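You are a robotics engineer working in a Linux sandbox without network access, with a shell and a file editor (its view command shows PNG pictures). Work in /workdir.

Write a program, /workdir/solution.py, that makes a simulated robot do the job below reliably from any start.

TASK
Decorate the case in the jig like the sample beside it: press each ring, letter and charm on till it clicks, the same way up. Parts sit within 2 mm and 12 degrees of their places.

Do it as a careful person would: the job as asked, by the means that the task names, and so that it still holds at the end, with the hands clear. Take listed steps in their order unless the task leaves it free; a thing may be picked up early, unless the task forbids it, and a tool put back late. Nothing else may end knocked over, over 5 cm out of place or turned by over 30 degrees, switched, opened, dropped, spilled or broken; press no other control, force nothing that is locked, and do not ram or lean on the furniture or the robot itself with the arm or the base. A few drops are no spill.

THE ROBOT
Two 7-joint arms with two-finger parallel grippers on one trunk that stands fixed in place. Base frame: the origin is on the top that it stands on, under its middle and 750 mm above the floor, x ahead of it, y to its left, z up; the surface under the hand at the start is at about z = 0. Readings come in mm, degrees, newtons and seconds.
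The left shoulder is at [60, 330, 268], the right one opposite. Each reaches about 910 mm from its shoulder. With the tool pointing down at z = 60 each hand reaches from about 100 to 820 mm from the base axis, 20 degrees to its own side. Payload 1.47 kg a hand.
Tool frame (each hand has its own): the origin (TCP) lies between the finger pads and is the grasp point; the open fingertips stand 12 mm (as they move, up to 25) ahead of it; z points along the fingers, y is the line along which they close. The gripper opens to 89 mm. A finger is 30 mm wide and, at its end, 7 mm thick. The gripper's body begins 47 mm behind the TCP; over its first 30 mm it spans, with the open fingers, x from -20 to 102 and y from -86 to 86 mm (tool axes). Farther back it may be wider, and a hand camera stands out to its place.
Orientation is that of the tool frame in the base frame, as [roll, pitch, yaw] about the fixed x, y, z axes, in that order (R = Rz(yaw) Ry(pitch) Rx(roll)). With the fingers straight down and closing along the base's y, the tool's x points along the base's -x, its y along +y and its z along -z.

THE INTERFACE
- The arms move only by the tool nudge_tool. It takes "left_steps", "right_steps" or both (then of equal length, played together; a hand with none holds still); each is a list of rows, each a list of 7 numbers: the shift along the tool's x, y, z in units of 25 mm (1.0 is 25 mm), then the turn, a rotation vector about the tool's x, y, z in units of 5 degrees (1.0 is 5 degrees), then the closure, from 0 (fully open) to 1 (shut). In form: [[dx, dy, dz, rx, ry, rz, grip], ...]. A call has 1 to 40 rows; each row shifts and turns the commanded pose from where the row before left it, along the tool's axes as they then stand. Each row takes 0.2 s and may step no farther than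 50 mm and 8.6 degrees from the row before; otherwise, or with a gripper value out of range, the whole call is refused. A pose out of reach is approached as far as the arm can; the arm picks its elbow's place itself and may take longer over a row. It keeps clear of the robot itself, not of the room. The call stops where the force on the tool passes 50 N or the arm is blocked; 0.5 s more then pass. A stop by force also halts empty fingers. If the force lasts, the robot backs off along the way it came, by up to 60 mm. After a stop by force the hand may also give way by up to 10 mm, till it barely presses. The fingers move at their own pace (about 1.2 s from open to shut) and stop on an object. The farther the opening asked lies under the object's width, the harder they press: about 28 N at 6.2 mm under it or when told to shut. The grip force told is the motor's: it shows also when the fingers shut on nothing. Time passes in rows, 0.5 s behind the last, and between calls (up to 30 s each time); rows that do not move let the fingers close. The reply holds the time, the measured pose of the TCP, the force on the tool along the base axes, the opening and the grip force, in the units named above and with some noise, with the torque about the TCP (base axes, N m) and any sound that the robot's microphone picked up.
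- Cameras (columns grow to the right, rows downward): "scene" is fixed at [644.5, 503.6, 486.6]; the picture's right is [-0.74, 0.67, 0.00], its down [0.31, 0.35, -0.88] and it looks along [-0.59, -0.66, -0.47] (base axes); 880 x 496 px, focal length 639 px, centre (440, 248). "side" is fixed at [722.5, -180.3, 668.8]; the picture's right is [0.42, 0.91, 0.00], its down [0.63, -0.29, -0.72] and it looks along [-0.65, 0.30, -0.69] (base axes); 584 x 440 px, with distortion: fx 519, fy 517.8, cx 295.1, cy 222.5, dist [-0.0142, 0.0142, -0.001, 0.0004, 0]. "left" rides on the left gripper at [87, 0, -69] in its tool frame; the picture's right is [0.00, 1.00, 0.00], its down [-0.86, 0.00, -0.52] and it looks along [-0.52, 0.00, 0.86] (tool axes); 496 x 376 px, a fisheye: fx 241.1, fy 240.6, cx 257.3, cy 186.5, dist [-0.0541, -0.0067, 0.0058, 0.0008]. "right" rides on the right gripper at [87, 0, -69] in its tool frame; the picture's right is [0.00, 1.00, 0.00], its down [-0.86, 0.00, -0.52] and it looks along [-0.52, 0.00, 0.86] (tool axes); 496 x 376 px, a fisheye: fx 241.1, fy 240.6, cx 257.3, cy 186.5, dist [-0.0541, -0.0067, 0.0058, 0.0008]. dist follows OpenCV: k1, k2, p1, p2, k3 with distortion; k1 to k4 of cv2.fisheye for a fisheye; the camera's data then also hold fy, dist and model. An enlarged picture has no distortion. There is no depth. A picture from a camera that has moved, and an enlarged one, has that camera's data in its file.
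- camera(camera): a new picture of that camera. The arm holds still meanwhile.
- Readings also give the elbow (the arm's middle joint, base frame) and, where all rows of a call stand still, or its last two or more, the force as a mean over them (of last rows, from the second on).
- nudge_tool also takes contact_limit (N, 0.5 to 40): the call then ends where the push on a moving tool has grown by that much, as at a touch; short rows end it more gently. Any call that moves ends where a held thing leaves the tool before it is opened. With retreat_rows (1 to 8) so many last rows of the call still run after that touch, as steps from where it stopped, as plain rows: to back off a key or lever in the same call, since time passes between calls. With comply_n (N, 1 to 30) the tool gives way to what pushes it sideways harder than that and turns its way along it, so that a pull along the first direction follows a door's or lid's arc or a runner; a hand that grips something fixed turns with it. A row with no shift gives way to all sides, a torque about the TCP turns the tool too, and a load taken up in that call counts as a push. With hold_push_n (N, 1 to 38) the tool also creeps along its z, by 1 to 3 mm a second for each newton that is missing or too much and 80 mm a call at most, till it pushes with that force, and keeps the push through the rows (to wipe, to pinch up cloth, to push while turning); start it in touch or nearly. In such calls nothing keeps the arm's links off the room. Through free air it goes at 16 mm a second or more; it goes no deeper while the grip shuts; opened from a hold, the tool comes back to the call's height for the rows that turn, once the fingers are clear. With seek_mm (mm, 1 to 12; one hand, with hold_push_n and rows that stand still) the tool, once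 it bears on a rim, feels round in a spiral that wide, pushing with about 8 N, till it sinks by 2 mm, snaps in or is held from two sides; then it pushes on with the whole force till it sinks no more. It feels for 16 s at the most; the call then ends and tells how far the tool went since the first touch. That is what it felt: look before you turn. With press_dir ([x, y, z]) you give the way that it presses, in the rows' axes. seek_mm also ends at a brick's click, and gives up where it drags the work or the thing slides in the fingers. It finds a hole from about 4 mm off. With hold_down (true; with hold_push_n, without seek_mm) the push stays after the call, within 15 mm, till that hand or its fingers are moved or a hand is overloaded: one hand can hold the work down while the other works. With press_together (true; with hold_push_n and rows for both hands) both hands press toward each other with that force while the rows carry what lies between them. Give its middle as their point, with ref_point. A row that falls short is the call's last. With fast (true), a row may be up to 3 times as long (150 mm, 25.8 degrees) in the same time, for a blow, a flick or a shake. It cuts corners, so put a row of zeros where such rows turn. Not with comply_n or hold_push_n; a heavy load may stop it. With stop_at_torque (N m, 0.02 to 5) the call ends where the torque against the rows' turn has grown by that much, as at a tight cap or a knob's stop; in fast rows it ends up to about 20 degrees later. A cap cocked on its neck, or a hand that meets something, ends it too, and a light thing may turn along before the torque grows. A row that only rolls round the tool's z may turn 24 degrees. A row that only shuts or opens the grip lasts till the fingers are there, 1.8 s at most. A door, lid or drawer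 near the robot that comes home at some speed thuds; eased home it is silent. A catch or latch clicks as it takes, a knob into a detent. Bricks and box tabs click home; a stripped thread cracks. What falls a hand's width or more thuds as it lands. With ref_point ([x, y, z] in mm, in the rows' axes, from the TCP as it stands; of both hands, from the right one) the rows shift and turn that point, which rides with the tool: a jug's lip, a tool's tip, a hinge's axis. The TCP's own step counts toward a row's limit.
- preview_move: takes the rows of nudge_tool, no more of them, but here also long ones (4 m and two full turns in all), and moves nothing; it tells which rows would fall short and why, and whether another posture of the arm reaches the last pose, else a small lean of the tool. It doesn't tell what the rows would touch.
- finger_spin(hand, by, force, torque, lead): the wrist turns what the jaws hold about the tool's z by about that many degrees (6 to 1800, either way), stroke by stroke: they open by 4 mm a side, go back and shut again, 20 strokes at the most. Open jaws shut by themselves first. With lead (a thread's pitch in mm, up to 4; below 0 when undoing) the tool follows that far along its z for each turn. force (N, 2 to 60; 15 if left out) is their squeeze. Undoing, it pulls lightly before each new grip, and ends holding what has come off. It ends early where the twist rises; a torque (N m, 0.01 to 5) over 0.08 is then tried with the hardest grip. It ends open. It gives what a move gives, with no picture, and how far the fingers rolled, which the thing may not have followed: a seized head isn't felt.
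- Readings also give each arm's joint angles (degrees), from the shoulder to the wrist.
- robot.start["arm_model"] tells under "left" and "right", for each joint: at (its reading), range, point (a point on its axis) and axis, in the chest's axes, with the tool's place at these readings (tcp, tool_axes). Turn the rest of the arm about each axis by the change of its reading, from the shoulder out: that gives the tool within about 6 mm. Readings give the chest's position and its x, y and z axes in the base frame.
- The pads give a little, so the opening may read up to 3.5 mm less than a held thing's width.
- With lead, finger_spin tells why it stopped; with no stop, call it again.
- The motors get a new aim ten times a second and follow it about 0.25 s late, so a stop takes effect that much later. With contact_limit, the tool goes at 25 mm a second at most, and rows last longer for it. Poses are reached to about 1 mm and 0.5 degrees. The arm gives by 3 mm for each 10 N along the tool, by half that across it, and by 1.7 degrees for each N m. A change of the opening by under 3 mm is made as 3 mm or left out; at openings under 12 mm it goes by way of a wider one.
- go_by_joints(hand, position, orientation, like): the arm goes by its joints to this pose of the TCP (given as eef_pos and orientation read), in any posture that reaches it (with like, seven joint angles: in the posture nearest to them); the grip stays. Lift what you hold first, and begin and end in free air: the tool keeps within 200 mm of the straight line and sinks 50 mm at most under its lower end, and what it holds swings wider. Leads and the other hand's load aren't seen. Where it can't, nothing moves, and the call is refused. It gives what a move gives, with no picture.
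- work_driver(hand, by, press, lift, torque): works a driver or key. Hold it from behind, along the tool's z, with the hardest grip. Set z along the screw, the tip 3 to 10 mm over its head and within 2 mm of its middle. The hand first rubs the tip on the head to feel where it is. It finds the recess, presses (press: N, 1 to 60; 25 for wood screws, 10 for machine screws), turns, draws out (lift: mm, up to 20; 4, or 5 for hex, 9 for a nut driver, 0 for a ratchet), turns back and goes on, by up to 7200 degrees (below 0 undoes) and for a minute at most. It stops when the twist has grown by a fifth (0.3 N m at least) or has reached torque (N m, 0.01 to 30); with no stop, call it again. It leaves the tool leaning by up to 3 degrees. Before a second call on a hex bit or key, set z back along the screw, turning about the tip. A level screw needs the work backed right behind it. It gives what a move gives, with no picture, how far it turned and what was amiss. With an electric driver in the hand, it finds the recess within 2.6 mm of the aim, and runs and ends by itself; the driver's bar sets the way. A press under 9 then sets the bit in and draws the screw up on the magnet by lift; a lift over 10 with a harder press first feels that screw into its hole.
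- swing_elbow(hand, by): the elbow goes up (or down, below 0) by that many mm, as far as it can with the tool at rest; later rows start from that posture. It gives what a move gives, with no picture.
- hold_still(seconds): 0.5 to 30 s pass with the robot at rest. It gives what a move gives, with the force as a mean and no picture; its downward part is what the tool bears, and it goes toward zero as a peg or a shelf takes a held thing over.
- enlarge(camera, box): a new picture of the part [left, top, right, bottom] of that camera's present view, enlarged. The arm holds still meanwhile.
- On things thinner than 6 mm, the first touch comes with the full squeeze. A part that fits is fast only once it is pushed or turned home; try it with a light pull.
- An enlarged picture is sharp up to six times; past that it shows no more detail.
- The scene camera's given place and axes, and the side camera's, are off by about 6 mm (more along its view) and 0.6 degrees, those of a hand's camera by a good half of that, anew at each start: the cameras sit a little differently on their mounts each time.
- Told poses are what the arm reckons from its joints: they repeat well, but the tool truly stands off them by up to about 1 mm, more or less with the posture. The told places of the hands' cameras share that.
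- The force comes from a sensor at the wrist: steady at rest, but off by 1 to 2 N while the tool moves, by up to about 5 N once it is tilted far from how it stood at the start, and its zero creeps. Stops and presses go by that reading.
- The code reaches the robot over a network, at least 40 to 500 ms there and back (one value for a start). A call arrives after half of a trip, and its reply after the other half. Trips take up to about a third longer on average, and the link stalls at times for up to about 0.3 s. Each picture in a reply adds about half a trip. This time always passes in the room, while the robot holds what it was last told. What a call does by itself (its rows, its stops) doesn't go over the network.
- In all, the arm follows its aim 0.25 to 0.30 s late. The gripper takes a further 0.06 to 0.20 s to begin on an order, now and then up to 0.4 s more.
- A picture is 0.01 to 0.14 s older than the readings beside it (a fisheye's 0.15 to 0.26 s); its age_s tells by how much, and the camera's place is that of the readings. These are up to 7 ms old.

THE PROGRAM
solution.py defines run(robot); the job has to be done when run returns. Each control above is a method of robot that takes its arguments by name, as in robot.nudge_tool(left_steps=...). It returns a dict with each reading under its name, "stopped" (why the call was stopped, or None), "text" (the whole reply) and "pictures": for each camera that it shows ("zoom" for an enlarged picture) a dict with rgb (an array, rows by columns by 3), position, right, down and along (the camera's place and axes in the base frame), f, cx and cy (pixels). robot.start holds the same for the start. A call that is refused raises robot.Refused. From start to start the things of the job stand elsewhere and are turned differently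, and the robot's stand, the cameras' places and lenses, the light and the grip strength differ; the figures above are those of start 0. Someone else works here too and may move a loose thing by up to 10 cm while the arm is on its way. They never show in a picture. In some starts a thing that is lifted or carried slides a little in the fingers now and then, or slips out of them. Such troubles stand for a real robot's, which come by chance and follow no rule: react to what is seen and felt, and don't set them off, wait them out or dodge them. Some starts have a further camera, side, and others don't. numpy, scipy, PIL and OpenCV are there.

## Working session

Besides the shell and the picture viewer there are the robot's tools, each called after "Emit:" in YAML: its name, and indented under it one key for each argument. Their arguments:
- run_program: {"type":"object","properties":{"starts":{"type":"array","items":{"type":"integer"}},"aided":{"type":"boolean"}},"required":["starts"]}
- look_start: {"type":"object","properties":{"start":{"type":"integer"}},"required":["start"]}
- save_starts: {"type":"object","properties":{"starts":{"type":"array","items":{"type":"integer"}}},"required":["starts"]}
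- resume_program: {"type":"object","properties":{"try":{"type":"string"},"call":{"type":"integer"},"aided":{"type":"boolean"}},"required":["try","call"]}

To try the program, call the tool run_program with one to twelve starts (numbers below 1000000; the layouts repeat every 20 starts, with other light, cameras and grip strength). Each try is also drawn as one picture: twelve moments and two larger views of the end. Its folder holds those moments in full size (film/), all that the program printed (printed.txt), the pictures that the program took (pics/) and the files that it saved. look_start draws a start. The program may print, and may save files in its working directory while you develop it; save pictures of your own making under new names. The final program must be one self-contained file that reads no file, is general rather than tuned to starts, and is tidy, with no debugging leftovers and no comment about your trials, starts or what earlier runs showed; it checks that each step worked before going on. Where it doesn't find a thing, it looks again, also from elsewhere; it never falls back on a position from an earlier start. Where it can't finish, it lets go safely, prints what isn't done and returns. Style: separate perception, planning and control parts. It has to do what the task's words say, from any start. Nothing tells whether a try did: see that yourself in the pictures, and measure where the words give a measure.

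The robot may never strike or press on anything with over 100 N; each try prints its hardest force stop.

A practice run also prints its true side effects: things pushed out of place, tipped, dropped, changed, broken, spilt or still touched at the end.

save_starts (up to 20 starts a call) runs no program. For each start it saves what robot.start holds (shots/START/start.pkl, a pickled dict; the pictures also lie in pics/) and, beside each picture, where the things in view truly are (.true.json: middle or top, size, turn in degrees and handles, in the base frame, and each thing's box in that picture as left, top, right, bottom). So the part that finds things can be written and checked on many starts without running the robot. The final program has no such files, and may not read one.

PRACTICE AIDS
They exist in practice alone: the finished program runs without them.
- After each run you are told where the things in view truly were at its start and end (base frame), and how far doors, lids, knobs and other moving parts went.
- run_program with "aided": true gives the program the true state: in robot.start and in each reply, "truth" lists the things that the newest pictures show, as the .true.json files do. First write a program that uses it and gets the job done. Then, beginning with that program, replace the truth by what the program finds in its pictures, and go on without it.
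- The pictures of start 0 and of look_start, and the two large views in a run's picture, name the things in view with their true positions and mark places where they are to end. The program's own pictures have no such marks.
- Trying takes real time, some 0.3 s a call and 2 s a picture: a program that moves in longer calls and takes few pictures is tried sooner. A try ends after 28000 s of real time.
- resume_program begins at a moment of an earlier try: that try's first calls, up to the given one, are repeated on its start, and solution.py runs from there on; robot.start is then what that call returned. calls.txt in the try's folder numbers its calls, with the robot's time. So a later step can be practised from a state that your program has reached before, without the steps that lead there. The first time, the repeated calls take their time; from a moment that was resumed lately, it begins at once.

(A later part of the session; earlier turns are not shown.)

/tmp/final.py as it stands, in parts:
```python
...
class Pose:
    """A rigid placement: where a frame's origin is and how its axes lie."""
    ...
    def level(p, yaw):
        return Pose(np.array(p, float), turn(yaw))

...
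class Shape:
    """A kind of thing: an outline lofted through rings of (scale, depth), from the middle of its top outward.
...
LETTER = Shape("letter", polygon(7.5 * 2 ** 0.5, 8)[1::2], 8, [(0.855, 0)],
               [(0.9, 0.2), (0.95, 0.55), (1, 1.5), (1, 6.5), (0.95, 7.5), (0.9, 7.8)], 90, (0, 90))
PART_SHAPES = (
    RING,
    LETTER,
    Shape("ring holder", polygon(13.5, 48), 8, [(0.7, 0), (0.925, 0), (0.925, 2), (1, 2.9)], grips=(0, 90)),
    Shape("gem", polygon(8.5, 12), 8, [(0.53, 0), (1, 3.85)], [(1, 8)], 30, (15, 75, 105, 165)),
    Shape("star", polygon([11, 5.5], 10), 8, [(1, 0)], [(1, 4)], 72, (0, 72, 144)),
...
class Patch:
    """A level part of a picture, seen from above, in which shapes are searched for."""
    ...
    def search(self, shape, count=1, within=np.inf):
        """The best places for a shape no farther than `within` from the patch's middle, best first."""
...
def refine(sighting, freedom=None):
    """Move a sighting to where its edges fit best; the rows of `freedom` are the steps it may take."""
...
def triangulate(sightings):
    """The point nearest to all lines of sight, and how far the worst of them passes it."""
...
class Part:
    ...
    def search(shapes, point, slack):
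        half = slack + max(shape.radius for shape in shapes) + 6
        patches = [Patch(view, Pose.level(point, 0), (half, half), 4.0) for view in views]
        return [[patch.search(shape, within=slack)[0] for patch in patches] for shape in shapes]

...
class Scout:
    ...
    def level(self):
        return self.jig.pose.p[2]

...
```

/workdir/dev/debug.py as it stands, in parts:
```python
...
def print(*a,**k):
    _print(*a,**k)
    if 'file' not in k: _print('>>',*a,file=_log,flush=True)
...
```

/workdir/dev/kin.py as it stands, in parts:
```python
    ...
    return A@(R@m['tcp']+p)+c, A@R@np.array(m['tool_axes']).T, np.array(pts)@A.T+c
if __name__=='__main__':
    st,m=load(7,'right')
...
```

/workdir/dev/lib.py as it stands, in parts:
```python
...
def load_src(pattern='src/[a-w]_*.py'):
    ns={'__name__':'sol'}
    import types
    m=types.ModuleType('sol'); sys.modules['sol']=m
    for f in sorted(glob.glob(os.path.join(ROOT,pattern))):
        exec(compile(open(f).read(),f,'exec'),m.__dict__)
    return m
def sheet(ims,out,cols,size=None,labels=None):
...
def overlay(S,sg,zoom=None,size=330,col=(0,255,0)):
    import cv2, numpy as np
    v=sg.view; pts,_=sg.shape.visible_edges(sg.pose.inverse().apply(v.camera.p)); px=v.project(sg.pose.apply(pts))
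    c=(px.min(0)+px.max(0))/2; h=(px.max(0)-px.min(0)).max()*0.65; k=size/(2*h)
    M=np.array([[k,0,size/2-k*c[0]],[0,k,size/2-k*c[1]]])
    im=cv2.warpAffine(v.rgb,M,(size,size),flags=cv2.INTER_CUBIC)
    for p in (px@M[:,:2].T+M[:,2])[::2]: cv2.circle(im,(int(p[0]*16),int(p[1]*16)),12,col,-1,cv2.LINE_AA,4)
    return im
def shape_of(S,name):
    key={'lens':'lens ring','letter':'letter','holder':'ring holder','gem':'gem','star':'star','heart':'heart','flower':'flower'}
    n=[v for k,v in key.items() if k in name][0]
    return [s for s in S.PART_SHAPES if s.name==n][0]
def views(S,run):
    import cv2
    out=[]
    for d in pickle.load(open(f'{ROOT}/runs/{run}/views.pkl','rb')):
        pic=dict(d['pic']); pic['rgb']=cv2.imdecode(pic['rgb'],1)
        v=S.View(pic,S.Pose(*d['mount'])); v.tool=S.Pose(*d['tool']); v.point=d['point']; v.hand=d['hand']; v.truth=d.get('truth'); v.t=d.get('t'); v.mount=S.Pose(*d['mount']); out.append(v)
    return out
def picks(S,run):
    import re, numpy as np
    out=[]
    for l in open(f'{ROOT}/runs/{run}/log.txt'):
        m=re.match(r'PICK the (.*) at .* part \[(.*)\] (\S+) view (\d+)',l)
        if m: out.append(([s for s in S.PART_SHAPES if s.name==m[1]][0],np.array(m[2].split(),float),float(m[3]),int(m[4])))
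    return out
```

View /workdir/start0/pics/000_scene.png

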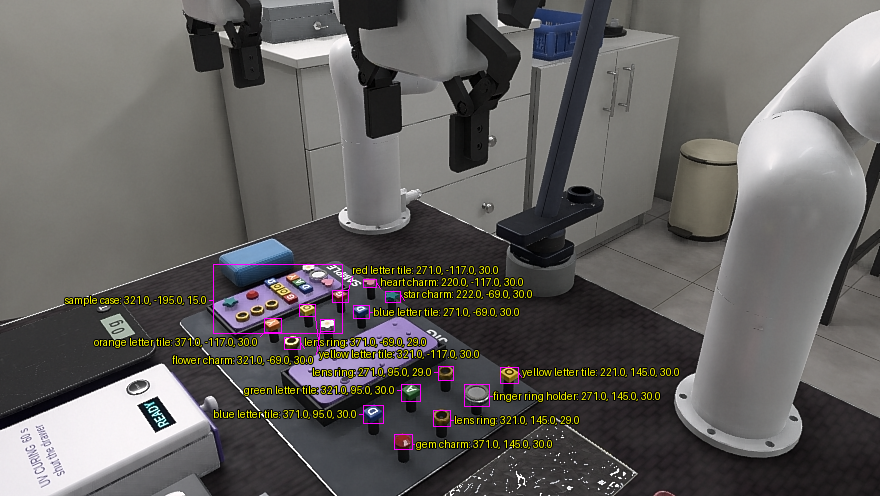

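```bash
cd /workdir && cat runs/016_start14/log.txt | cut -c1-260 | grep -v "touch\|press\|held\|stud" | head -90
```

```text
mount 12 (array([-1.06,  2.16,  0.09]), array([ 0.17,  0.02, -0.33]), 15, np.float64(39.7), np.float64(0.13))
calibrated right 30.4 t 61.1
mount 12 (array([-3.49,  3.42,  0.74]), array([-0.01, -0.04, -0.1 ]), 15, np.float64(39.8), np.float64(0.11))
calibrated left 30.1 t 122.0
inspect right [ 318. -184.   33.] t 187.4 view 57 0
sample [ 317.44 -195.89   24.1 ] -0.1 jig [317.5  11.   30.4] 0.0 
   lens ring   [67.68 23.07] -0.0 [-0.05 -0.   -1.55] 40
   lens ring   [46.6  22.99] -0.0 [ 0.08  0.08 -1.54] 44
   lens ring   [25.59 23.  ] -0.0 [ 0.03  0.09 -1.44] 38
   flower      [-60.24 -25.8 ] 0.1 [-0.17 -0.25 -0.24] 22
   letter      [-29.38   1.03] 0.1 [0.08 0.23 0.34] 63
   letter      [-29.4  -17.01] 0.4 [0.07 0.59 0.7 ] 95
   ring holder [-60.3   1.1] -0.0 [-0.15 -0.03  0.38] 1
   letter      [-0.44 28.01] 0.2 [0.11 0.04 0.76] 86
   heart       [-60.38  28.04] -0.2 [-0.19 -0.04 -0.35] 6
   letter      [-29.4   18.96] 0.4 [0.1  0.26 0.22] 62
   letter      [ -0.43 -25.98] 0.0 [ 0.02 -0.32  0.1 ] 69
   letter      [-0.43 -7.94] 0.3 [-0.39 -0.83 -0.39] 69
   star        [ 65.39 -16.99] 0.1 [ 0.36  0.08 -0.29] 105
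   letter      [-0.45  9.95] 0.1 [-0.05  0.16  2.89] 73
   gem         [ 33.53 -16.84] 0.1 [ 0.16 -0.07  0.42] 144
inspect left [242. -94.  30.] t 210.6 view 66 ['letter[ 270.8 -117.3   33.6]', 'heart[ 220.8 -117.1   33.1]', 'letter[270.9 -69.1  33.5]', 'star[221.  -69.2  32.8]']
inspect right [242. 116.  30.] t 238.7 view 73 ['lens ring[271.   95.3  32.6]', 'letter[221.3 145.1  34.9]', 'ring holder[271.2 145.2  34. ]']
inspect right [362. -94.  30.] t 259.6 view 82 ['lens ring[371.  -68.9  31.9]', 'letter[ 320.7 -116.9   33.3]', 'letter[ 370.8 -117.1   34. ]', 'flower[320.9 -68.9  33.1]']
inspect left [362. 116.  30.] t 286.5 view 91 ['lens ring[321.2 144.7  31.9]', 'letter[321.2  95.1  33.9]', 'letter[370.9  94.7  34.3]', 'gem[371.  144.7  34.2]']
== the letter at (-29, 1) mm from the case's middle likeness 0.97 t 286
    part [321.18  95.11  33.88] (array([-0.41, -0.23, -0.06]), np.float64(-0.0)) [('green letter tile', [321.0, 95.0, 30.0], -90.0, 0)]
PICK the letter at (-29, 1) mm from the case's middle right yaw -90 dir 0 off 0 part [320.77  94.88  33.82] -0.0 view 94 t320 F [-0.2, -0.5, -0.1] w 14.9 
== the ring holder at (-60, 1) mm from the case's middle likeness 0.00 t 338
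    part [271.23 145.19  33.95] (array([-0.2 , -0.19, -0.11]), np.float64(0.0)) [('finger ring holder', [271.0, 145.0, 30.0], -90.0, 0)]
PICK the ring holder at (-60, 1) mm from the case's middle right yaw -180 dir 90 off 0 part [271.03 145.    33.84] 0.1 view 99 t356 F [-0.1, -0.2, -0.3] w 26.9 CLICK
== the flower at (-60, -26) mm from the case's middle likeness 1.00 t 383
    part [320.92 -68.85  33.14] (array([ 0.01, -0.33,  0.16]), np.float64(-0.1)) [('flower charm', [321.0, -69.0, 30.0], -90.0, 0)]
PICK the flower at (-60, -26) mm from the case's middle left yaw 120 dir 30 off -7 part [320.93 -69.18  33.31] -0.1 view 104 t407 F [0.8, 0.6, -0.1] w 16.8 
== the letter at (-0, 10) mm from the case's middle likeness 0.96 t 424
    part [ 320.66 -116.91   33.34] (array([0.47, 0.14, 0.62]), np.float64(-0.0)) [('yellow letter tile', [321.0, -117.0, 30.0], -90.0, 0)]
PICK the letter at (-0, 10) mm from the case's middle right yaw -180 dir 0 off 0 part [ 321.13 -116.77   33.96] -90.0 view 109 t449 F [-0.3, -0.5, -0.3] w 14.9 CLICK
inspect right [242.  11.  30.] t 476.3 view 114 ['gem[215.5   3.2   9.7]']
inspect left [362.  11.  30.] t 501.8 view 124 ['None[343.  35.  30.]', 'None[365.  36.  30.]', 'None[386.  35.  30.]']
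inspect left [ 242. -209.   30.] t 520.9 view 131 ['None[ 218. -202.   30.]', 'None[ 215. -237.   30.]']
inspect right [242. 231.  30.] t 534.6 view 132 []
inspect right [ 362. -209.   30.] t 539.9 view 133 []
inspect left [362. 231.  30.] t 562.0 view 140 ['None[390. 208.  30.]', 'None[431. 207.  30.]']
inspect left [122. -94.  30.] t 569.3 view 141 []
inspect right [122. 116.  30.] t 580.2 view 142 []
inspect right [122. 231.  30.] t 594.2 view 143 []
inspect right [482. -94.  30.] t 614.1 view 149 ['ring holder[545.  -62.1  65.4]', 'None[499. -28.  30.]']
inspect left [482. 116.  30.] t 623.8 view 150 []
inspect right [ 482. -209.   30.] t 647.7 view 160 ['None[ 520. -250.   30.]', 'None[ 518. -236.   30.]', 'None[ 520. -265.   30.]']
inspect left [482. 231.  30.] t 677.5 view 173 ['None[425. 263.  30.]', 'None[443. 259.  30.]', 'None[447. 211.  30.]', 'None[447. 238.  30.]']
inspect right [122.  11.  30.] t 692.1 view 174 []
inspect left [482.  11.  30.] t 718.7 view 187 ['None[548.   7.  30.]', 'None[548. -19.  30.]', 'None[497. -16.  30.]', 'None[492. -30.  30.]']
>> Setback with the letter at (-0, -8) mm from the case's middle: no loose part for it was found
RECOVER [505.7  10.7 195.5] t719 F [0.9, 0.4, 0.3] w 20.9 CLICK view 187
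inspect left [506.  11.  30.] t 745.3 view 200 ['None[551. -27.  30.]', 'None[542.   5.  30.]', 'None[551.  -8.  30.]', 'None[496. -16.  30.]']
inspect left [483.  11.  30.] t 768.5 view 210 ['None[549. -19.  30.]', 'None[548.   7.  30.]', 'None[497. -16.  30.]']
inspect left [483. 116.  30.] t 777.1 view 211 []
inspect right [483. -94.  30.] t 803.5 view 220 ['ring holder[544.2 -62.   66.1]', 'None[499. -28.  30.]', 'None[497. -45.  30.]']
inspect left [363.  11.  30.] t 830.1 view 230 ['None[365.  35.  30.]', 'None[343.  35.  30.]', 'None[386.  35.  30.]']
inspect left [363. 116.  30.] t 847.1 view 237 ['lens ring[321.  144.8  31.3]', 'letter[370.9  94.5  33.3]', 'gem[371.  144.7  33.2]']
inspect right [363. -94.  30.] t 867.9 view 242 ['lens ring[371.2 -68.9  32.5]', 'letter[ 371.  -116.9   34.2]']
inspect left [483. 231.  30.] t 900.8 view 258 ['None[424. 264.  30.]', 'None[447. 238.  30.]', 'None[443. 259.  30.]', 'None[447. 212.  30.]', 'None[421. 236.  30.]']
inspect right [ 483. -209.   30.] t 930.6 view 265 ['None[ 520. -247.   30.]', 'None[ 520. -264.   30.]']
inspect left [363. 231.  30.] t 955.9 view 272 ['None[390. 208.  30.]', 'None[431. 207.  30.]']
inspect right [ 363. -209.   30.] t 970.1 view 273 []
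inspect right [243.  11.  30.] t 988.6 view 279 ['gem[215.4   3.3   9.9]', 'None[262.  -7.  30.]']
inspect right [243. 116.  30.] t 999.4 view 284 ['lens ring[271.1  95.   32. ]', 'letter[221.2 144.9  34.1]']
inspect left [243. -94.  30.] t 1020.0 view 293 ['letter[ 270.9 -117.3   33.9]', 'heart[ 220.9 -117.1   33.1]', 'letter[271.1 -69.3  33.3]', 'star[221.1 -69.1  32.7]']
inspect right [243. 231.  30.] t 1037.4 view 294 []
inspect left [ 243. -209.   30.] t 1062.8 view 301 ['None[ 219. -202.   30.]', 'None[ 216. -237.   30.]']
inspect right [123.  11.  30.] t 1076.4 view 302 []
inspect right [123. 116.  30.] t 1080.1 view 303 []
inspect left [123. -94.  30.] t 1091.3 view 304 []
inspect right [123. 231.  30.] t 1102.9 view 305 []
>> Setback with the letter at (-0, -8) mm from the case's middle: no loose part for it was found
RECOVER [310.  450.1 299.7] t1098 F [1.0, 0.8, 0.1] w 27.6 CLICK view 305
inspect left [310. 450.  30.] t 1125.1 view 309 ['None[277. 416.  30.]']
inspect left [363. 231.  30.] t 1145.3 view 316 ['None[390. 208.  30.]', 'None[431. 207.  30.]']
inspect right [243. 231.  30.] t 1158.8 view 317 []
inspect left [483. 231.  30.] t 1188.0 view 333 ['None[425. 263.  30.]', 'None[443. 259.  30.]', 'None[447. 212.  30.]', 'None[447. 238.  30.]', 'None[421. 236.  30.]']
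inspect right [123. 231.  30.] t 1205.9 view 334 []
inspect left [363. 116.  30.] t 1223.3 view 341 ['lens ring[321.4 144.8  32.2]', 'letter[371.1  94.8  34.2]', 'gem[371.1 144.7  34.2]']
inspect right [243. 116.  30.] t 1243.1 view 346 ['lens ring[271.1  95.1  32.3]', 'letter[221.2 145.   34.1]']
inspect left [483. 116.  30.] t 1255.0 view 347 []
inspect right [123. 116.  30.] t 1265.1 view 348 []
inspect left [363.  11.  30.] t 1291.1 view 358 ['None[343.  35.  30.]', 'None[364.  35.  30.]', 'None[386.  35.  30.]']
inspect right [243.  11.  30.] t 1313.8 view 361 ['gem[215.3   3.5  10.3]']
inspect left [483.  11.  30.] t 1340.9 view 374 ['None[548. -19.  30.]', 'None[492. -30.  30.]', 'None[548.   7.  30.]', 'None[497. -16.  30.]']
inspect right [123.  11.  30.] t 1356.9 view 375 []
inspect right [363. -94.  30.] t 1368.6 view 380 ['lens ring[371.1 -68.8  31.9]', 'letter[ 370.9 -117.    33.5]']
```

```bash
cd /workdir && cat runs/016_start7/log.txt | cut -c1-230 | grep -v "touch\|press\|held\|stud" | head -150 | tail -130
```

```text
   star        [ 57.95 -13.75] -0.1 [ 0.2   0.01 -0.04] 63
inspect left [ 200. -248.   31.] t 197.1 view 68 ['letter[ 220.7 -267.6   32.9]', 'letter[ 221.3 -220.    34.9]', 'heart[ 170.9 -267.4   33.7]', 'star[ 171.2 -219.4   33.5]', 'letter[ 271.3 -267.7   33.7]', 'flower[ 271.2 -219.6  
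inspect left [200. -38.  31.] t 228.2 view 79 ['lens ring[221.4 -55.6  32.9]', 'letter[171.7  -5.6  34.1]', 'ring holder[221.6  -5.6  34.3]', 'lens ring[271.5  -5.8  32.5]', 'letter[271.6 -55.6  33.9]']
== the letter at (-37, 4) mm from the case's middle likeness 0.98 t 228
    part [271.61 -55.65  33.91] (array([-0.22,  0.01,  0.45]), np.float64(-0.0)) [('green letter tile', [271.0, -55.0, 30.0], -90.0, 0)]
PICK the letter at (-37, 4) mm from the case's middle left yaw 90 dir 0 off 0 part [271.39 -55.64  34.36] -0.0 view 82 t259 F [0.7, -0.1, 0.3] w 14.7 
== the ring holder at (-67, 4) mm from the case's middle likeness 0.99 t 278
    part [221.59  -5.61  34.32] (array([-0.5,  0. , -0.1]), np.float64(0.0)) [('finger ring holder', [221.0, -5.0, 30.0], -90.0, 0)]
PICK the ring holder at (-67, 4) mm from the case's middle left yaw 180 dir 90 off 0 part [221.09  -5.61  34.22] -0.2 view 87 t296 F [0.6, -0.1, 0.0] w 26.8 CLICK
== the flower at (-67, -22) mm from the case's middle likeness 0.99 t 369
    part [ 271.21 -219.63   33.35] (array([-0.08,  0.36,  0.24]), np.float64(-0.1)) [('flower charm', [271.0, -219.0, 30.0], -90.0, 0)]
PICK the flower at (-67, -22) mm from the case's middle left yaw 60 dir 150 off 7 part [ 271.13 -219.27   33.59] -0.1 view 92 t387 F [0.6, -0.9, 0.5] w 16.7 CLICK
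== the letter at (-8, 13) mm from the case's middle likeness 0.93 t 410
    part [ 271.28 -267.69   33.67] (array([0.13, 0.48, 0.13]), np.float64(-0.1)) [('yellow letter tile', [271.0, -267.0, 30.0], -90.0, 0)]
PICK the letter at (-8, 13) mm from the case's middle left yaw 90 dir 0 off 0 part [ 271.41 -267.21   33.8 ] -0.1 view 97 t426 F [0.2, -0.1, 0.3] w 14.7 CLICK
== the letter at (-8, 31) mm from the case's middle likeness 0.96 t 444
    part [ 220.66 -267.6    32.87] (array([0.59, 0.43, 0.9 ]), np.float64(-0.3)) [('red letter tile', [221.0, -267.0, 30.0], -90.0, 0)]
PICK the letter at (-8, 31) mm from the case's middle left yaw 90 dir 0 off 7 part [ 221.25 -267.17   33.77] -0.3 view 102 t460 F [0.6, -0.4, 0.4] w 14.7 CLICK
inspect right [ 320. -248.   31.] t 495.0 view 109 ['lens ring[ 321.8 -218.9   33.2]', 'letter[ 321.9 -266.9   35.1]']
== the letter at (-37, -14) mm from the case's middle likeness 1.00 t 495
    part [ 321.92 -266.92   35.11] (array([ 0.16, -0.12, -0.69]), np.float64(0.0)) [('orange letter tile', [321.0, -267.0, 30.0], -90.0, 0)]
PICK the letter at (-37, -14) mm from the case's middle right yaw -90 dir 0 off -7 part [ 322.07 -267.04   34.43] 0.0 view 112 t514 F [-0.3, -0.4, 0.4] w 14.7 
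== the letter at (-37, 22) mm from the case's middle likeness 0.99 t 532
    part [ 221.34 -219.98   34.94] (array([-0.06,  0.44, -0.7 ]), np.float64(-0.1)) [('blue letter tile', [221.0, -219.0, 30.0], -90.0, 0)]
PICK the letter at (-37, 22) mm from the case's middle left yaw 90 dir 0 off 7 part [ 221.27 -219.54   34.24] -0.1 view 117 t557 F [0.6, -0.3, 0.4] w 14.7 CLICK
== the letter at (-8, -5) mm from the case's middle likeness 0.91 t 575
    part [171.67  -5.57  34.14] (array([-0.36,  1.19, -0.05]), np.float64(0.0)) [('yellow letter tile', [171.0, -5.0, 30.0], -90.0, 0)]
PICK the letter at (-8, -5) mm from the case's middle right yaw -180 dir 0 off -7 part [171.31  -4.38  34.09] -90.0 view 122 t601 F [-0.4, -0.2, 0.3] w 15.2 CLICK
inspect left [320. -38.  31.] t 643.1 view 132 ['letter[321.8 -55.3  35. ]', 'gem[321.8  -5.6  34.7]', 'None[275. -56.  31.]']
== the gem at (-8, -23) mm from the case's middle likeness -0.65 t 643
    part [321.83  -5.64  34.66] (array([-0.29,  0.66, -0.77]), np.float64(-0.3)) [('gem charm', [321.0, -5.0, 30.0], -90.0, 0)]
PICK the gem at (-8, -23) mm from the case's middle left yaw 75 dir 165 off 7 part [321.54  -4.98  33.89] -0.3 view 135 t660 F [0.6, -1.0, 1.1] w 16.7 CLICK
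>> Setback with the gem at (-8, -23) mm from the case's middle: the part didn't click
RECOVER [ 268.4 -166.3   74.8] t716 F [0.8, -0.5, 0.4] w 0.0  view 137
inspect left [ 268. -166.   31.] t 735.5 view 149 ['gem[ 266.8 -165.9   39.2]', 'None[ 315. -115.   31.]', 'None[ 336. -116.   31.]', 'None[ 293. -115.   31.]']
== the gem at (-8, -23) mm from the case's middle likeness -0.67 t 736
    part [ 266.84 -165.9    39.23] (array([-0.22,  0.05, -0.26]), np.float64(14.1)) [('gem charm', [267.0, -165.0, 35.0], -76.0, 0), ('yellow letter tile', [267.0, -147.0, 34.0], -1.0, 0)]
PICK the gem at (-8, -23) mm from the case's middle left yaw 89 dir 165 off 7 part [ 266.62 -165.86   38.98] 14.1 view 151 t754 F [0.7, -1.2, 0.6] w 16.7 
>> Setback with the gem at (-8, -23) mm from the case's middle: the part didn't click
RECOVER [ 267.  -166.    74.3] t800 F [1.0, -1.0, 0.2] w 27.9  view 154
inspect left [ 267. -166.   31.] t 820.0 view 166 ['gem[ 267.6 -166.2   38.5]', 'None[ 337. -116.   31.]', 'None[ 295. -116.   31.]', 'None[ 316. -116.   31.]']
== the gem at (-8, -23) mm from the case's middle likeness -0.67 t 820
    part [ 267.61 -166.21   38.46] (array([-0.36,  0.04,  0.44]), np.float64(14.7)) [('gem charm', [267.0, -166.0, 35.0], -76.0, 0), ('yellow letter tile', [268.0, -148.0, 34.0], -1.0, 0)]
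PICK the gem at (-8, -23) mm from the case's middle left yaw 90 dir 165 off 7 part [ 267.25 -166.17   38.9 ] 14.7 view 168 t838 F [0.5, -0.8, 0.4] w 16.7 
>> Setback with the gem at (-8, -23) mm from the case's middle: the part didn't click
RECOVER [ 267.8 -166.8   74.5] t884 F [0.6, -0.7, 0.7] w 0.0  view 171
inspect left [ 268. -167.   31.] t 902.8 view 183 ['gem[ 268.  -166.2   39. ]', 'None[ 337. -116.   31.]', 'None[ 295. -116.   31.]', 'None[ 316. -116.   31.]']
== the gem at (-8, -23) mm from the case's middle likeness -0.67 t 903
    part [ 267.98 -166.24   39.05] (array([-0.47,  0.19, -0.54]), np.float64(13.7)) [('gem charm', [267.0, -166.0, 35.0], -76.0, 0), ('yellow letter tile', [268.0, -148.0, 34.0], -1.0, 0)]
PICK the gem at (-8, -23) mm from the case's middle left yaw 89 dir 165 off 7 part [ 267.52 -166.06   38.51] 13.7 view 185 t920 F [1.0, -0.4, 0.5] w 16.7 
>> Setback with the gem at (-8, -23) mm from the case's middle: the part didn't click
RECOVER [ 267.4 -166.7   74.7] t966 F [1.2, -0.4, 0.4] w 0.0  view 188
inspect left [ 267. -167.   31.] t 984.0 view 200 ['gem[ 267.8 -166.5   39.5]', 'None[ 316. -117.   31.]', 'None[ 337. -117.   31.]', 'None[ 295. -117.   31.]']
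== the heart at (-68, 31) mm from the case's middle likeness 0.98 t 984
>> Setback with the heart at (-68, 31) mm from the case's middle: no arm reaches both it and its place
RECOVER [ 309.2 -450.   300. ] t624 F [-0.2, -0.1, 0.5] w 19.1 CLICK view 200
inspect right [ 309. -450.   31.] t 1000.1 view 201 []
inspect right [ 320. -364.   31.] t 1004.1 view 202 []
inspect right [ 440. -364.   31.] t 1026.5 view 209 ['None[ 471. -398.   31.]', 'None[ 471. -414.   31.]']
inspect right [ 320. -249.   31.] t 1034.9 view 210 []
inspect left [ 200. -249.   31.] t 1057.7 view 213 ['heart[ 171.  -267.8   33.6]']
== the heart at (-68, 31) mm from the case's middle likeness 0.98 t 1058
>> Setback with the heart at (-68, 31) mm from the case's middle: no arm reaches both it and its place
RECOVER [ 310.4 -449.9  300.5] t1041 F [0.0, -0.6, 0.8] w 27.9 CLICK view 213
inspect right [ 310. -450.   31.] t 1071.2 view 214 []
inspect right [ 320. -364.   31.] t 1074.9 view 215 []
inspect right [ 440. -364.   31.] t 1098.4 view 225 ['None[ 471. -401.   31.]', 'None[ 470. -387.   31.]', 'None[ 471. -416.   31.]']
inspect right [ 320. -249.   31.] t 1108.0 view 226 []
inspect left [ 200. -249.   31.] t 1137.9 view 232 ['heart[ 170.9 -267.8   33.4]', 'None[ 267. -267.   31.]']
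== the heart at (-68, 31) mm from the case's middle likeness 0.98 t 1138
>> Setback with the heart at (-68, 31) mm from the case's middle: no arm reaches both it and its place
RECOVER [ 310.1 -449.6  299.9] t1114 F [0.2, 0.2, 0.8] w 27.9 CLICK view 232
inspect right [ 310. -450.   31.] t 1149.9 view 233 []
inspect right [ 320. -364.   31.] t 1153.6 view 234 []
inspect right [ 440. -364.   31.] t 1174.8 view 241 ['None[ 471. -398.   31.]', 'None[ 471. -414.   31.]']
inspect right [ 320. -249.   31.] t 1181.9 view 242 []
inspect right [ 440. -249.   31.] t 1204.8 view 248 ['ring holder[ 495.9 -212.1   65.5]', 'None[ 447. -195.   31.]']
inspect right [ 320. -144.   31.] t 1229.0 view 258 ['None[ 337. -117.   31.]', 'None[ 315. -117.   31.]', 'None[ 294. -117.   31.]']
inspect left [ 200. -144.   31.] t 1254.8 view 264 ['lens ring[ 165.9 -148.1    7. ]', 'None[ 171. -131.   31.]']
inspect right [ 440. -144.   31.] t 1283.7 view 277 ['None[ 503. -176.   31.]', 'None[ 500. -144.   31.]', 'None[ 442. -179.   31.]', 'None[ 447. -194.   31.]']
inspect left [320. -39.  31.] t 1300.4 view 278 []
inspect left [200. -39.  31.] t 1304.0 view 279 []
inspect right [440. -39.  31.] t 1314.0 view 280 []
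inspect left [ 80. -39.  31.] t 1324.3 view 281 []
inspect right [320.  76.  31.] t 1350.5 view 291 ['None[365. 104.  31.]', 'None[363. 118.  31.]', 'None[381.  68.  31.]']
inspect right [200.  76.  31.] t 1359.0 view 292 []
inspect left [440.  76.  31.] t 1388.2 view 308 ['None[398.  60.  31.]', 'None[376. 113.  31.]', 'None[394. 108.  31.]', 'None[398.  93.  31.]', 'None[377.  87.  31.]']
inspect right [80. 76. 31.] t 1405.8 view 309 []
>> Setback with the heart at (-68, 31) mm from the case's middle: no loose part for it was found
RECOVER [ 80.5  28.9 215.9] t1406 F [-0.4, -0.8, 1.0] w 27.9 CLICK view 309
inspect right [80. 29. 31.] t 1409.2 view 310 []
inspect right [80. 76. 31.] t 1412.6 view 311 []
inspect left [ 80. -39.  31.] t 1423.6 view 312 []
inspect right [200.  76.  31.] t 1434.6 view 313 []
inspect left [200. -39.  31.] t 1451.3 view 318 ['lens ring[222.2 -56.3  32.5]', 'lens ring[272.4  -6.2  32.1]']
== the lens ring at (18, 26) mm from the case's middle likeness 0.99 t 1451
    part [222.23 -56.29  32.53] (array([-0.67,  0.17, -0.07]), np.float64(0.0)) [('lens ring', [221.0, -55.0, 29.0], -90.0, 0)]
PICK the lens ring at (18, 26) mm from the case's middle left yaw 180 dir 90 off -3.5 part [221.56 -56.12  32.45] -0.2 view 321 t1471 F [1.2, -1.0, 1.0] w 17.6 
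== the lens ring at (39, 26) mm from the case's middle likeness 0.95 t 1493
    part [272.42  -6.2   32.09] (array([-0.48,  1.34,  0.29]), np.float64(0.0)) [('lens ring', [271.0, -5.0, 29.0], -90.0, 0)]
PICK the lens ring at (39, 26) mm from the case's middle right yaw 180 dir 90 off -3.5 part [271.94  -4.86  32.38] -0.2 view 326 t1517 F [-0.6, -0.8, 0.7] w 17.6 CLICK
inspect left [ 200. -144.   31.] t 1577.1 view 336 ['gem[ 166.8 -148.4   11.9]', 'gem[ 268.2 -166.3   39.9]', 'None[ 167. -132.   31.]']
inspect right [320.  76.  31.] t 1603.0 view 346 ['None[381.  68.  31.]', 'None[365. 104.  31.]', 'None[364. 118.  31.]']
inspect left [320. -39.  31.] t 1623.5 view 349 ['letter[322.5 -55.9  34.6]']
inspect right [ 320. -144.   31.] t 1647.8 view 355 ['lens ring[ 322.3 -219.3   32.5]', 'None[ 336. -117.   31.]']
== the lens ring at (60, 26) mm from the case's middle likeness 0.99 t 1648
    part [ 322.34 -219.29   32.54] (array([-0.04,  0.19,  0.24]), np.float64(0.0)) [('lens ring', [321.0, -219.0, 29.0], -90.0, 0)]
PICK the lens ring at (60, 26) mm from the case's middle right yaw 180 dir 90 off -3.5 part [ 322.3  -219.1    32.78] -0.2 view 358 t1668 F [-0.2, -0.7, 0.5] w 17.6 CLICK
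inspect left [ 200. -249.   31.] t 1762.7 view 365 ['heart[ 171.  -267.7   32.8]', 'star[ 171.3 -219.6   32.4]']
== the star at (58, -14) mm from the case's middle likeness 0.99 t 1763
>> Setback with the star at (58, -14) mm from the case's middle: no arm reaches both it and its place
RECOVER [ 310.  -450.6  299.8] t1742 F [-0.4, -0.6, 0.4] w 21.1 CLICK view 365
inspect right [ 310. -451.   31.] t 1780.1 view 366 []
inspect right [ 322. -362.   31.] t 1783.9 view 367 []
inspect right [ 442. -362.   31.] t 1806.7 view 374 ['None[ 471. -397.   31.]', 'None[ 471. -414.   31.]']
inspect right [ 322. -247.   31.] t 1814.1 view 375 []
inspect left [ 202. -247.   31.] t 1847.0 view 381 ['star[ 172.4 -220.3   36.9]', 'None[ 265. -269.   31.]']
== the star at (58, -14) mm from the case's middle likeness 0.99 t 1847
>> Setback with the star at (58, -14) mm from the case's middle: no arm reaches both it and its place
RECOVER [ 309.8 -449.5  299.9] t1820 F [-0.3, -0.1, 0.7] w 27.9 CLICK view 381
inspect right [ 310. -450.   31.] t 1862.5 view 382 []
inspect right [ 322. -362.   31.] t 1866.3 view 383 []
inspect right [ 442. -362.   31.] t 1889.4 view 390 ['None[ 471. -398.   31.]', 'None[ 471. -414.   31.]']
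inspect right [ 322. -247.   31.] t 1897.7 view 391 []
inspect left [ 202. -247.   31.] t 1928.7 view 397 ['star[ 171.4 -219.4   32.6]', 'None[ 266. -269.   31.]']
== the star at (58, -14) mm from the case's middle likeness 0.99 t 1929
>> Setback with the star at (58, -14) mm from the case's middle: no arm reaches both it and its place
RECOVER [ 309.  -450.   300.5] t1904 F [-0.4, -0.6, 0.5] w 27.9 CLICK view 397
inspect right [ 309. -450.   31.] t 1943.2 view 398 []
inspect right [ 322. -362.   31.] t 1947.4 view 399 []
```

```bash
cd /workdir && cat > dev/t10.py <<'EOF'
import sys; sys.path.insert(0,'dev')
from lib import *
import numpy as np, cv2, re
np.set_printoptions(precision=2, suppress=True, linewidth=200)
S=load_src()
STUDS={'flower':(-64,-27),'holder':(-64,0),'heart':(-64,27),'letterY':(-33,-18),'letterA':(-33,0),'letterD':(-33,18),'letterD2':(-4,-27),'letterO':(-4,-9),'letterO2':(-4,9),'letterG':(-4,27),'gem':(30,-18),'star':(62,-18),'lens1':(22,22),'lens2':(43,22),'lens3':(64,22)}
JIG={0:(321,12),14:(321,12),1:(321,-38),5:(321,-38),2:(321,-188),3:(271,-138),4:(271,-138),7:(271,-138)}
def groups(V,lo,hi):
    g={}
    for i in range(lo,hi):
        g.setdefault(tuple(V[i].point.round(2)),[]).append(V[i])
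    return g
if __name__=='__main__':
  for run in sys.argv[1:]:
    V=views(S,run); st=int(run.split('start')[1]); sm=np.array(JIG[st])+(0,-207)
    end=int(re.search(r'inspect.*view (\d+)',open(f'runs/{run}/log.txt').read())[1])
    print(run,[s.name for s in S.PART_SHAPES])
    for p,vs in groups(V,24,end).items():
        if len(vs)<2: continue
        name=min(STUDS,key=lambda k:np.hypot(*(sm+STUDS[k]-p[:2])))
        true=shape_of(S,name); row=[]
        for shape in S.PART_SHAPES:
            pt=np.array([*(sm+STUDS[name]),16+shape.height])
            half=shape.radius+9
            fine=[S.refine(S.Patch(v,S.Pose.level(pt,0),(half,half),4.0).search(shape,within=2.5)[0]) for v in vs]
            row.append(np.mean([f.score for f in fine]))
            if shape is true: tri=S.triangulate(fine); d=tri[0]-pt
        row=np.array(row); k=S.PART_SHAPES.index(true)
        print(f'  {name:9}',len(vs),row,'margin %.2f'%(row[k]-np.delete(row,k).max()),d,'%.2f'%tri[1])
EOF
python3 dev/t10.py 016_start7 016_start14
```

```text
016_start7 ['lens ring', 'letter', 'ring holder', 'gem', 'star', 'heart', 'flower']
  lens3     2 [0.96 0.47 0.45 0.83 0.08 0.5  0.4 ] margin 0.12 [0.69 0.11 2.33] 0.26
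  lens2     2 [0.96 0.48 0.41 0.84 0.05 0.43 0.35] margin 0.12 [0.7  0.05 1.85] 0.31
  lens1     2 [0.96 0.44 0.36 0.79 0.08 0.44 0.32] margin 0.17 [ 0.72 -0.04  1.55] 0.29
  heart     2 [0.32 0.35 0.34 0.32 0.18 0.87 0.31] margin 0.52 [ 0.51 -0.17  0.75] 0.25
  holder    2 [ 0.34  0.28  0.84  0.31 -0.01  0.31  0.33] margin 0.50 [ 0.67 -0.16  1.21] 0.28
  letterD   2 [0.49 0.79 0.28 0.51 0.28 0.44 0.28] margin 0.28 [ 0.73 -0.03  1.05] 0.23
  letterA   2 [0.31 0.69 0.27 0.32 0.18 0.43 0.29] margin 0.25 [0.81 0.12 1.63] 0.25
  letterY   2 [0.36 0.74 0.23 0.3  0.21 0.52 0.3 ] margin 0.21 [0.86 0.17 1.81] 0.25
  flower    2 [0.29 0.22 0.33 0.28 0.18 0.28 0.73] margin 0.40 [ 0.59 -0.37  0.23] 0.29
  letterO2  2 [0.48 0.7  0.26 0.59 0.21 0.51 0.29] margin 0.11 [0.83 0.15 4.77] 0.01
  letterO   2 [0.46 0.64 0.29 0.57 0.19 0.49 0.29] margin 0.07 [0.76 0.2  5.17] 0.26
  letterG   2 [0.5  0.88 0.31 0.56 0.21 0.51 0.26] margin 0.32 [ 0.82 -0.04  1.67] 0.30
  letterD2  2 [0.48 0.54 0.29 0.54 0.2  0.46 0.25] margin -0.00 [1.4  0.96 3.9 ] 0.25
  gem       2 [ 0.48  0.33  0.29  0.79 -0.01  0.37  0.33] margin 0.31 [0.76 0.07 1.82] 0.30
  star      2 [0.23 0.3  0.24 0.23 0.78 0.35 0.31] margin 0.42 [0.82 0.14 1.25] 0.31
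016_start14 ['lens ring', 'letter', 'ring holder', 'gem', 'star', 'heart', 'flower']
  lens3     2 [0.95 0.47 0.35 0.81 0.04 0.49 0.38] margin 0.14 [0.07 0.11 0.59] 0.05
  lens2     2 [0.95 0.47 0.34 0.83 0.04 0.45 0.36] margin 0.12 [0.15 0.14 0.56] 0.07
  lens1     2 [0.96 0.45 0.34 0.82 0.02 0.43 0.36] margin 0.14 [0.06 0.18 0.67] 0.01
  flower    2 [0.3  0.2  0.3  0.31 0.14 0.28 0.63] margin 0.33 [ 0.    0.14 -0.14] 0.02
  letterA   2 [0.36 0.75 0.28 0.36 0.12 0.49 0.32] margin 0.26 [0.14 0.41 0.44] 0.04
  letterY   2 [0.34 0.62 0.21 0.31 0.17 0.51 0.28] margin 0.11 [0.09 0.88 0.7 ] 0.36
  holder    2 [ 0.22  0.27  0.78  0.24 -0.    0.29  0.27] margin 0.48 [0.08 0.27 0.72] 0.03
  letterG   2 [0.5  0.87 0.31 0.49 0.2  0.53 0.28] margin 0.33 [0.13 0.16 0.85] 0.14
  heart     2 [0.29 0.28 0.36 0.26 0.17 0.82 0.3 ] margin 0.45 [-0.1   0.18 -0.25] 0.00
  letterD   2 [0.51 0.82 0.27 0.51 0.27 0.5  0.3 ] margin 0.31 [0.15 0.33 0.31] 0.05
  letterD2  3 [0.47 0.67 0.28 0.44 0.17 0.44 0.25] margin 0.20 [0.31 2.03 3.28] 0.63
  letterO   3 [0.47 0.64 0.27 0.52 0.12 0.47 0.29] margin 0.12 [-0.04 -0.2   1.27] 0.57
  star      2 [0.2  0.32 0.22 0.23 0.76 0.36 0.27] margin 0.40 [ 0.18  0.12 -0.21] 0.06
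  letterO2  2 [0.45 0.64 0.25 0.55 0.12 0.51 0.31] margin 0.09 [-0.04  0.22  3.05] 0.12
  gem       2 [ 0.54  0.34  0.26  0.72 -0.    0.37  0.32] margin 0.18 [0.11 0.16 0.53] 0.07
```

```bash
cd /workdir && cat > dev/t11.py <<'EOF'
import sys; sys.path.insert(0,'dev')
from t10 import *
ims=[];lab=[]
for run in sys.argv[1:]:
    V=views(S,run); st=int(run.split('start')[1]); sm=np.array(JIG[st])+(0,-207)
    end=int(re.search(r'inspect.*view (\d+)',open(f'runs/{run}/log.txt').read())[1])
    for p,vs in groups(V,24,end).items():
        if len(vs)<2: continue
        name=min(STUDS,key=lambda k:np.hypot(*(sm+STUDS[k]-p[:2])))
        if name not in('letterO','letterO2','letterD2','letterG'): continue
        pt=np.array([*(sm+STUDS[name]),24]); shape=S.LETTER; half=shape.radius+9
        for v in vs[:2]:
            f=S.refine(S.Patch(v,S.Pose.level(pt,0),(half,half),4.0).search(shape,within=2.5)[0])
            ims.append(overlay(S,f,size=300)); lab.append(f'{st} {name} {f.score:.2f}')
sheet(ims,'/tmp/a.png',4,labels=lab)
EOF
python3 dev/t11.py 016_start7 016_start14
```

```text
(no output)
```

View /tmp/a.png

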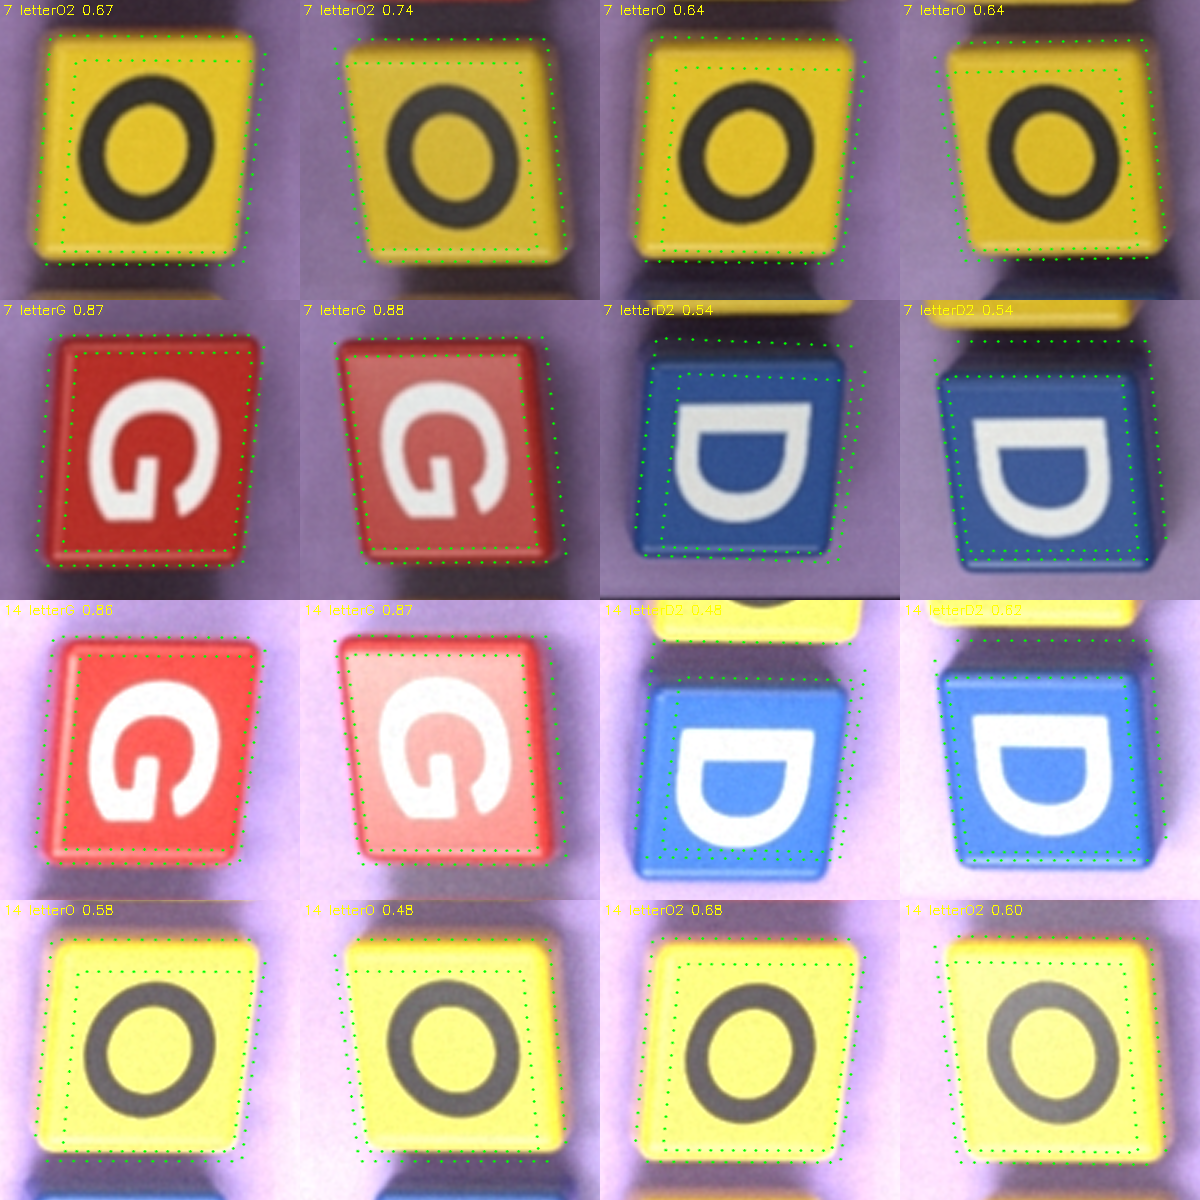

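```bash
cd /workdir && cat > dev/data.py <<'EOF'
import sys; sys.path.insert(0,'dev')
from t10 import *
POSTS={'heart':(-100,-129),'star':(-100,-81),'letterG':(-50,-129),'letterD':(-50,-81),'letterO':(0,-129),'flower':(0,-81),'letterY':(50,-129),'lens1':(50,-81),
 'letterO2':(-100,133),'lens2':(-50,83),'holder':(-50,133),'letterA':(0,83),'lens3':(0,133),'letterD2':(50,83),'gem':(50,133)}
RUNS=['013_start0','015_start3','016_start1','016_start2','016_start4','016_start5','016_start7','016_start14']
def dataset(run,maxview=150):
    """(kind,name,true top point,views)"""
    V=views(S,run)[:maxview]; st=int(run.split('start')[1]); jig=np.array(JIG[st]); sm=jig+(0,-207)
    out=[]
    for p,vs in groups(V,25,len(V)).items():
        if len(vs)<2: continue
        p=np.array(p)
        n=min(STUDS,key=lambda k:np.hypot(*(sm+STUDS[k]-p[:2])))
        m=min(POSTS,key=lambda k:np.hypot(*(jig+POSTS[k]-p[:2])))
        if np.hypot(*(sm+STUDS[n]-p[:2]))<7: out.append(('sample',n,np.array([*(sm+STUDS[n]),16+shape_of(S,n).height]),vs))
        elif np.hypot(*(jig+POSTS[m]-p[:2]))<7:
            near=min(v.camera.p[2] for v in vs)<200
            out.append(('pick' if near else 'loose',m,np.array([*(jig+POSTS[m]),26+shape_of(S,m).height]),vs))
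        else: out.append(('other','none',p,vs))
    return out
EOF
cat > dev/t12.py <<'EOF'
from data import *
from dataclasses import replace
sq=S.LETTER.corners
FL=[(0.9, 0.2), (0.95, 0.55), (1, 1.5), (1, 6.5), (0.95, 7.5), (0.9, 7.8)]
variants={
 'old':S.LETTER,
 'two':S.Shape('letter',sq,8,[(0.855,0),(0.97,0.8)],FL[2:],90,(0,90)),
 'two1':S.Shape('letter',sq,8,[(0.855,0),(1,1.3)],FL[3:],90,(0,90)),
 'bevel':S.Shape('letter',sq,8,[(0.97,0.8)],FL[2:],90,(0,90)),
 'bevelonly':S.Shape('letter',sq,8,[(0.97,0.8)],[(1,1.5)],90,(0,90)),
 'b1only':S.Shape('letter',sq,8,[(0.99,1.1)],[],90,(0,90)),
 'twoonly':S.Shape('letter',sq,8,[(0.855,0),(0.99,1.1)],[],90,(0,90)),
}
def fit(shape,pt,vs):
    half=shape.radius+9
    fine=[S.refine(S.Patch(v,S.Pose.level(pt,0),(half,half),4.0).search(shape,within=2.5)[0]) for v in vs]
    return S.triangulate(fine)[0]-pt,np.mean([f.score for f in fine])
res={}
for run in RUNS:
    D=[d for d in dataset(run) if d[0]!='other']
    ref={}
    for kind,n,pt,vs in D:
        if 'letter' not in n: ref.setdefault((kind,vs[0].hand),[]).append(fit(shape_of(S,n),pt,vs[:2])[0])
    for kind,n,pt,vs in D:
        if 'letter' in n and len(ref.get((kind,vs[0].hand),[]))>=2:
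            for k,sh in variants.items():
                d,q=fit(sh,pt,vs[:2]); res.setdefault((k,kind),[]).append([*(d-np.median(ref[kind,vs[0].hand],axis=0)),q])
for (k,kind),r in sorted(res.items(),key=lambda x:x[0][::-1]):
    r=np.array(r); e=np.hypot(r[:,0],r[:,1])
    print(f'{kind:7}{k:10} n {len(r)} xy mean {e.mean():.2f} max {e.max():.2f} z {r[:,2].mean():.2f} +- {r[:,2].std():.2f} max {np.abs(r[:,2]).max():.2f} q min {r[:,3].min():.2f} mean {r[:,3].mean():.2f}')
EOF
cd /workdir && time python3 dev/t12.py
```

```text
loose  b1only     n 57 xy mean 0.38 max 1.90 z 0.31 +- 0.98 max 4.12 q min 0.16 mean 0.85
loose  bevel      n 57 xy mean 0.39 max 2.38 z 0.41 +- 1.54 max 7.24 q min 0.15 mean 0.86
loose  bevelonly  n 57 xy mean 0.36 max 1.78 z 0.43 +- 0.91 max 3.71 q min 0.18 mean 0.85
loose  old        n 57 xy mean 0.37 max 1.96 z 0.30 +- 1.69 max 7.00 q min 0.12 mean 0.80
loose  two        n 57 xy mean 0.36 max 2.11 z 0.33 +- 1.30 max 6.96 q min 0.12 mean 0.82
loose  two1       n 57 xy mean 0.39 max 2.30 z 0.55 +- 1.33 max 6.99 q min 0.13 mean 0.79
loose  twoonly    n 57 xy mean 0.39 max 2.21 z 0.48 +- 1.19 max 4.95 q min 0.13 mean 0.79
pick   b1only     n 43 xy mean 0.34 max 0.74 z 0.33 +- 0.43 max 1.67 q min 0.69 mean 0.88
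pick   bevel      n 43 xy mean 0.35 max 0.71 z 0.10 +- 0.41 max 1.30 q min 0.63 mean 0.89
pick   bevelonly  n 43 xy mean 0.34 max 0.71 z 0.18 +- 0.40 max 1.32 q min 0.63 mean 0.87
pick   old        n 43 xy mean 0.34 max 0.78 z 0.04 +- 0.39 max 1.10 q min 0.76 mean 0.89
pick   two        n 43 xy mean 0.35 max 0.73 z 0.12 +- 0.38 max 1.28 q min 0.73 mean 0.88
pick   two1       n 43 xy mean 0.34 max 0.78 z 0.12 +- 0.39 max 1.15 q min 0.75 mean 0.87
pick   twoonly    n 43 xy mean 0.35 max 0.77 z 0.21 +- 0.50 max 1.67 q min 0.72 mean 0.86
sample b1only     n 56 xy mean 0.25 max 1.14 z -0.25 +- 0.40 max 1.25 q min 0.73 mean 0.87
sample bevel      n 56 xy mean 0.24 max 1.13 z -0.18 +- 0.42 max 1.27 q min 0.73 mean 0.83
sample bevelonly  n 56 xy mean 0.24 max 0.76 z -0.10 +- 0.41 max 1.80 q min 0.69 mean 0.86
sample old        n 56 xy mean 0.38 max 1.81 z 1.01 +- 1.48 max 4.15 q min 0.53 mean 0.72
sample two        n 56 xy mean 0.22 max 0.67 z 0.01 +- 0.44 max 1.53 q min 0.67 mean 0.78
sample two1       n 56 xy mean 0.28 max 1.13 z 0.31 +- 0.80 max 2.22 q min 0.57 mean 0.74
sample twoonly    n 56 xy mean 0.25 max 0.83 z 0.06 +- 0.63 max 1.46 q min 0.68 mean 0.78
real	5m1.371s
user	5m0.271s
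sys	0m1.699s
```

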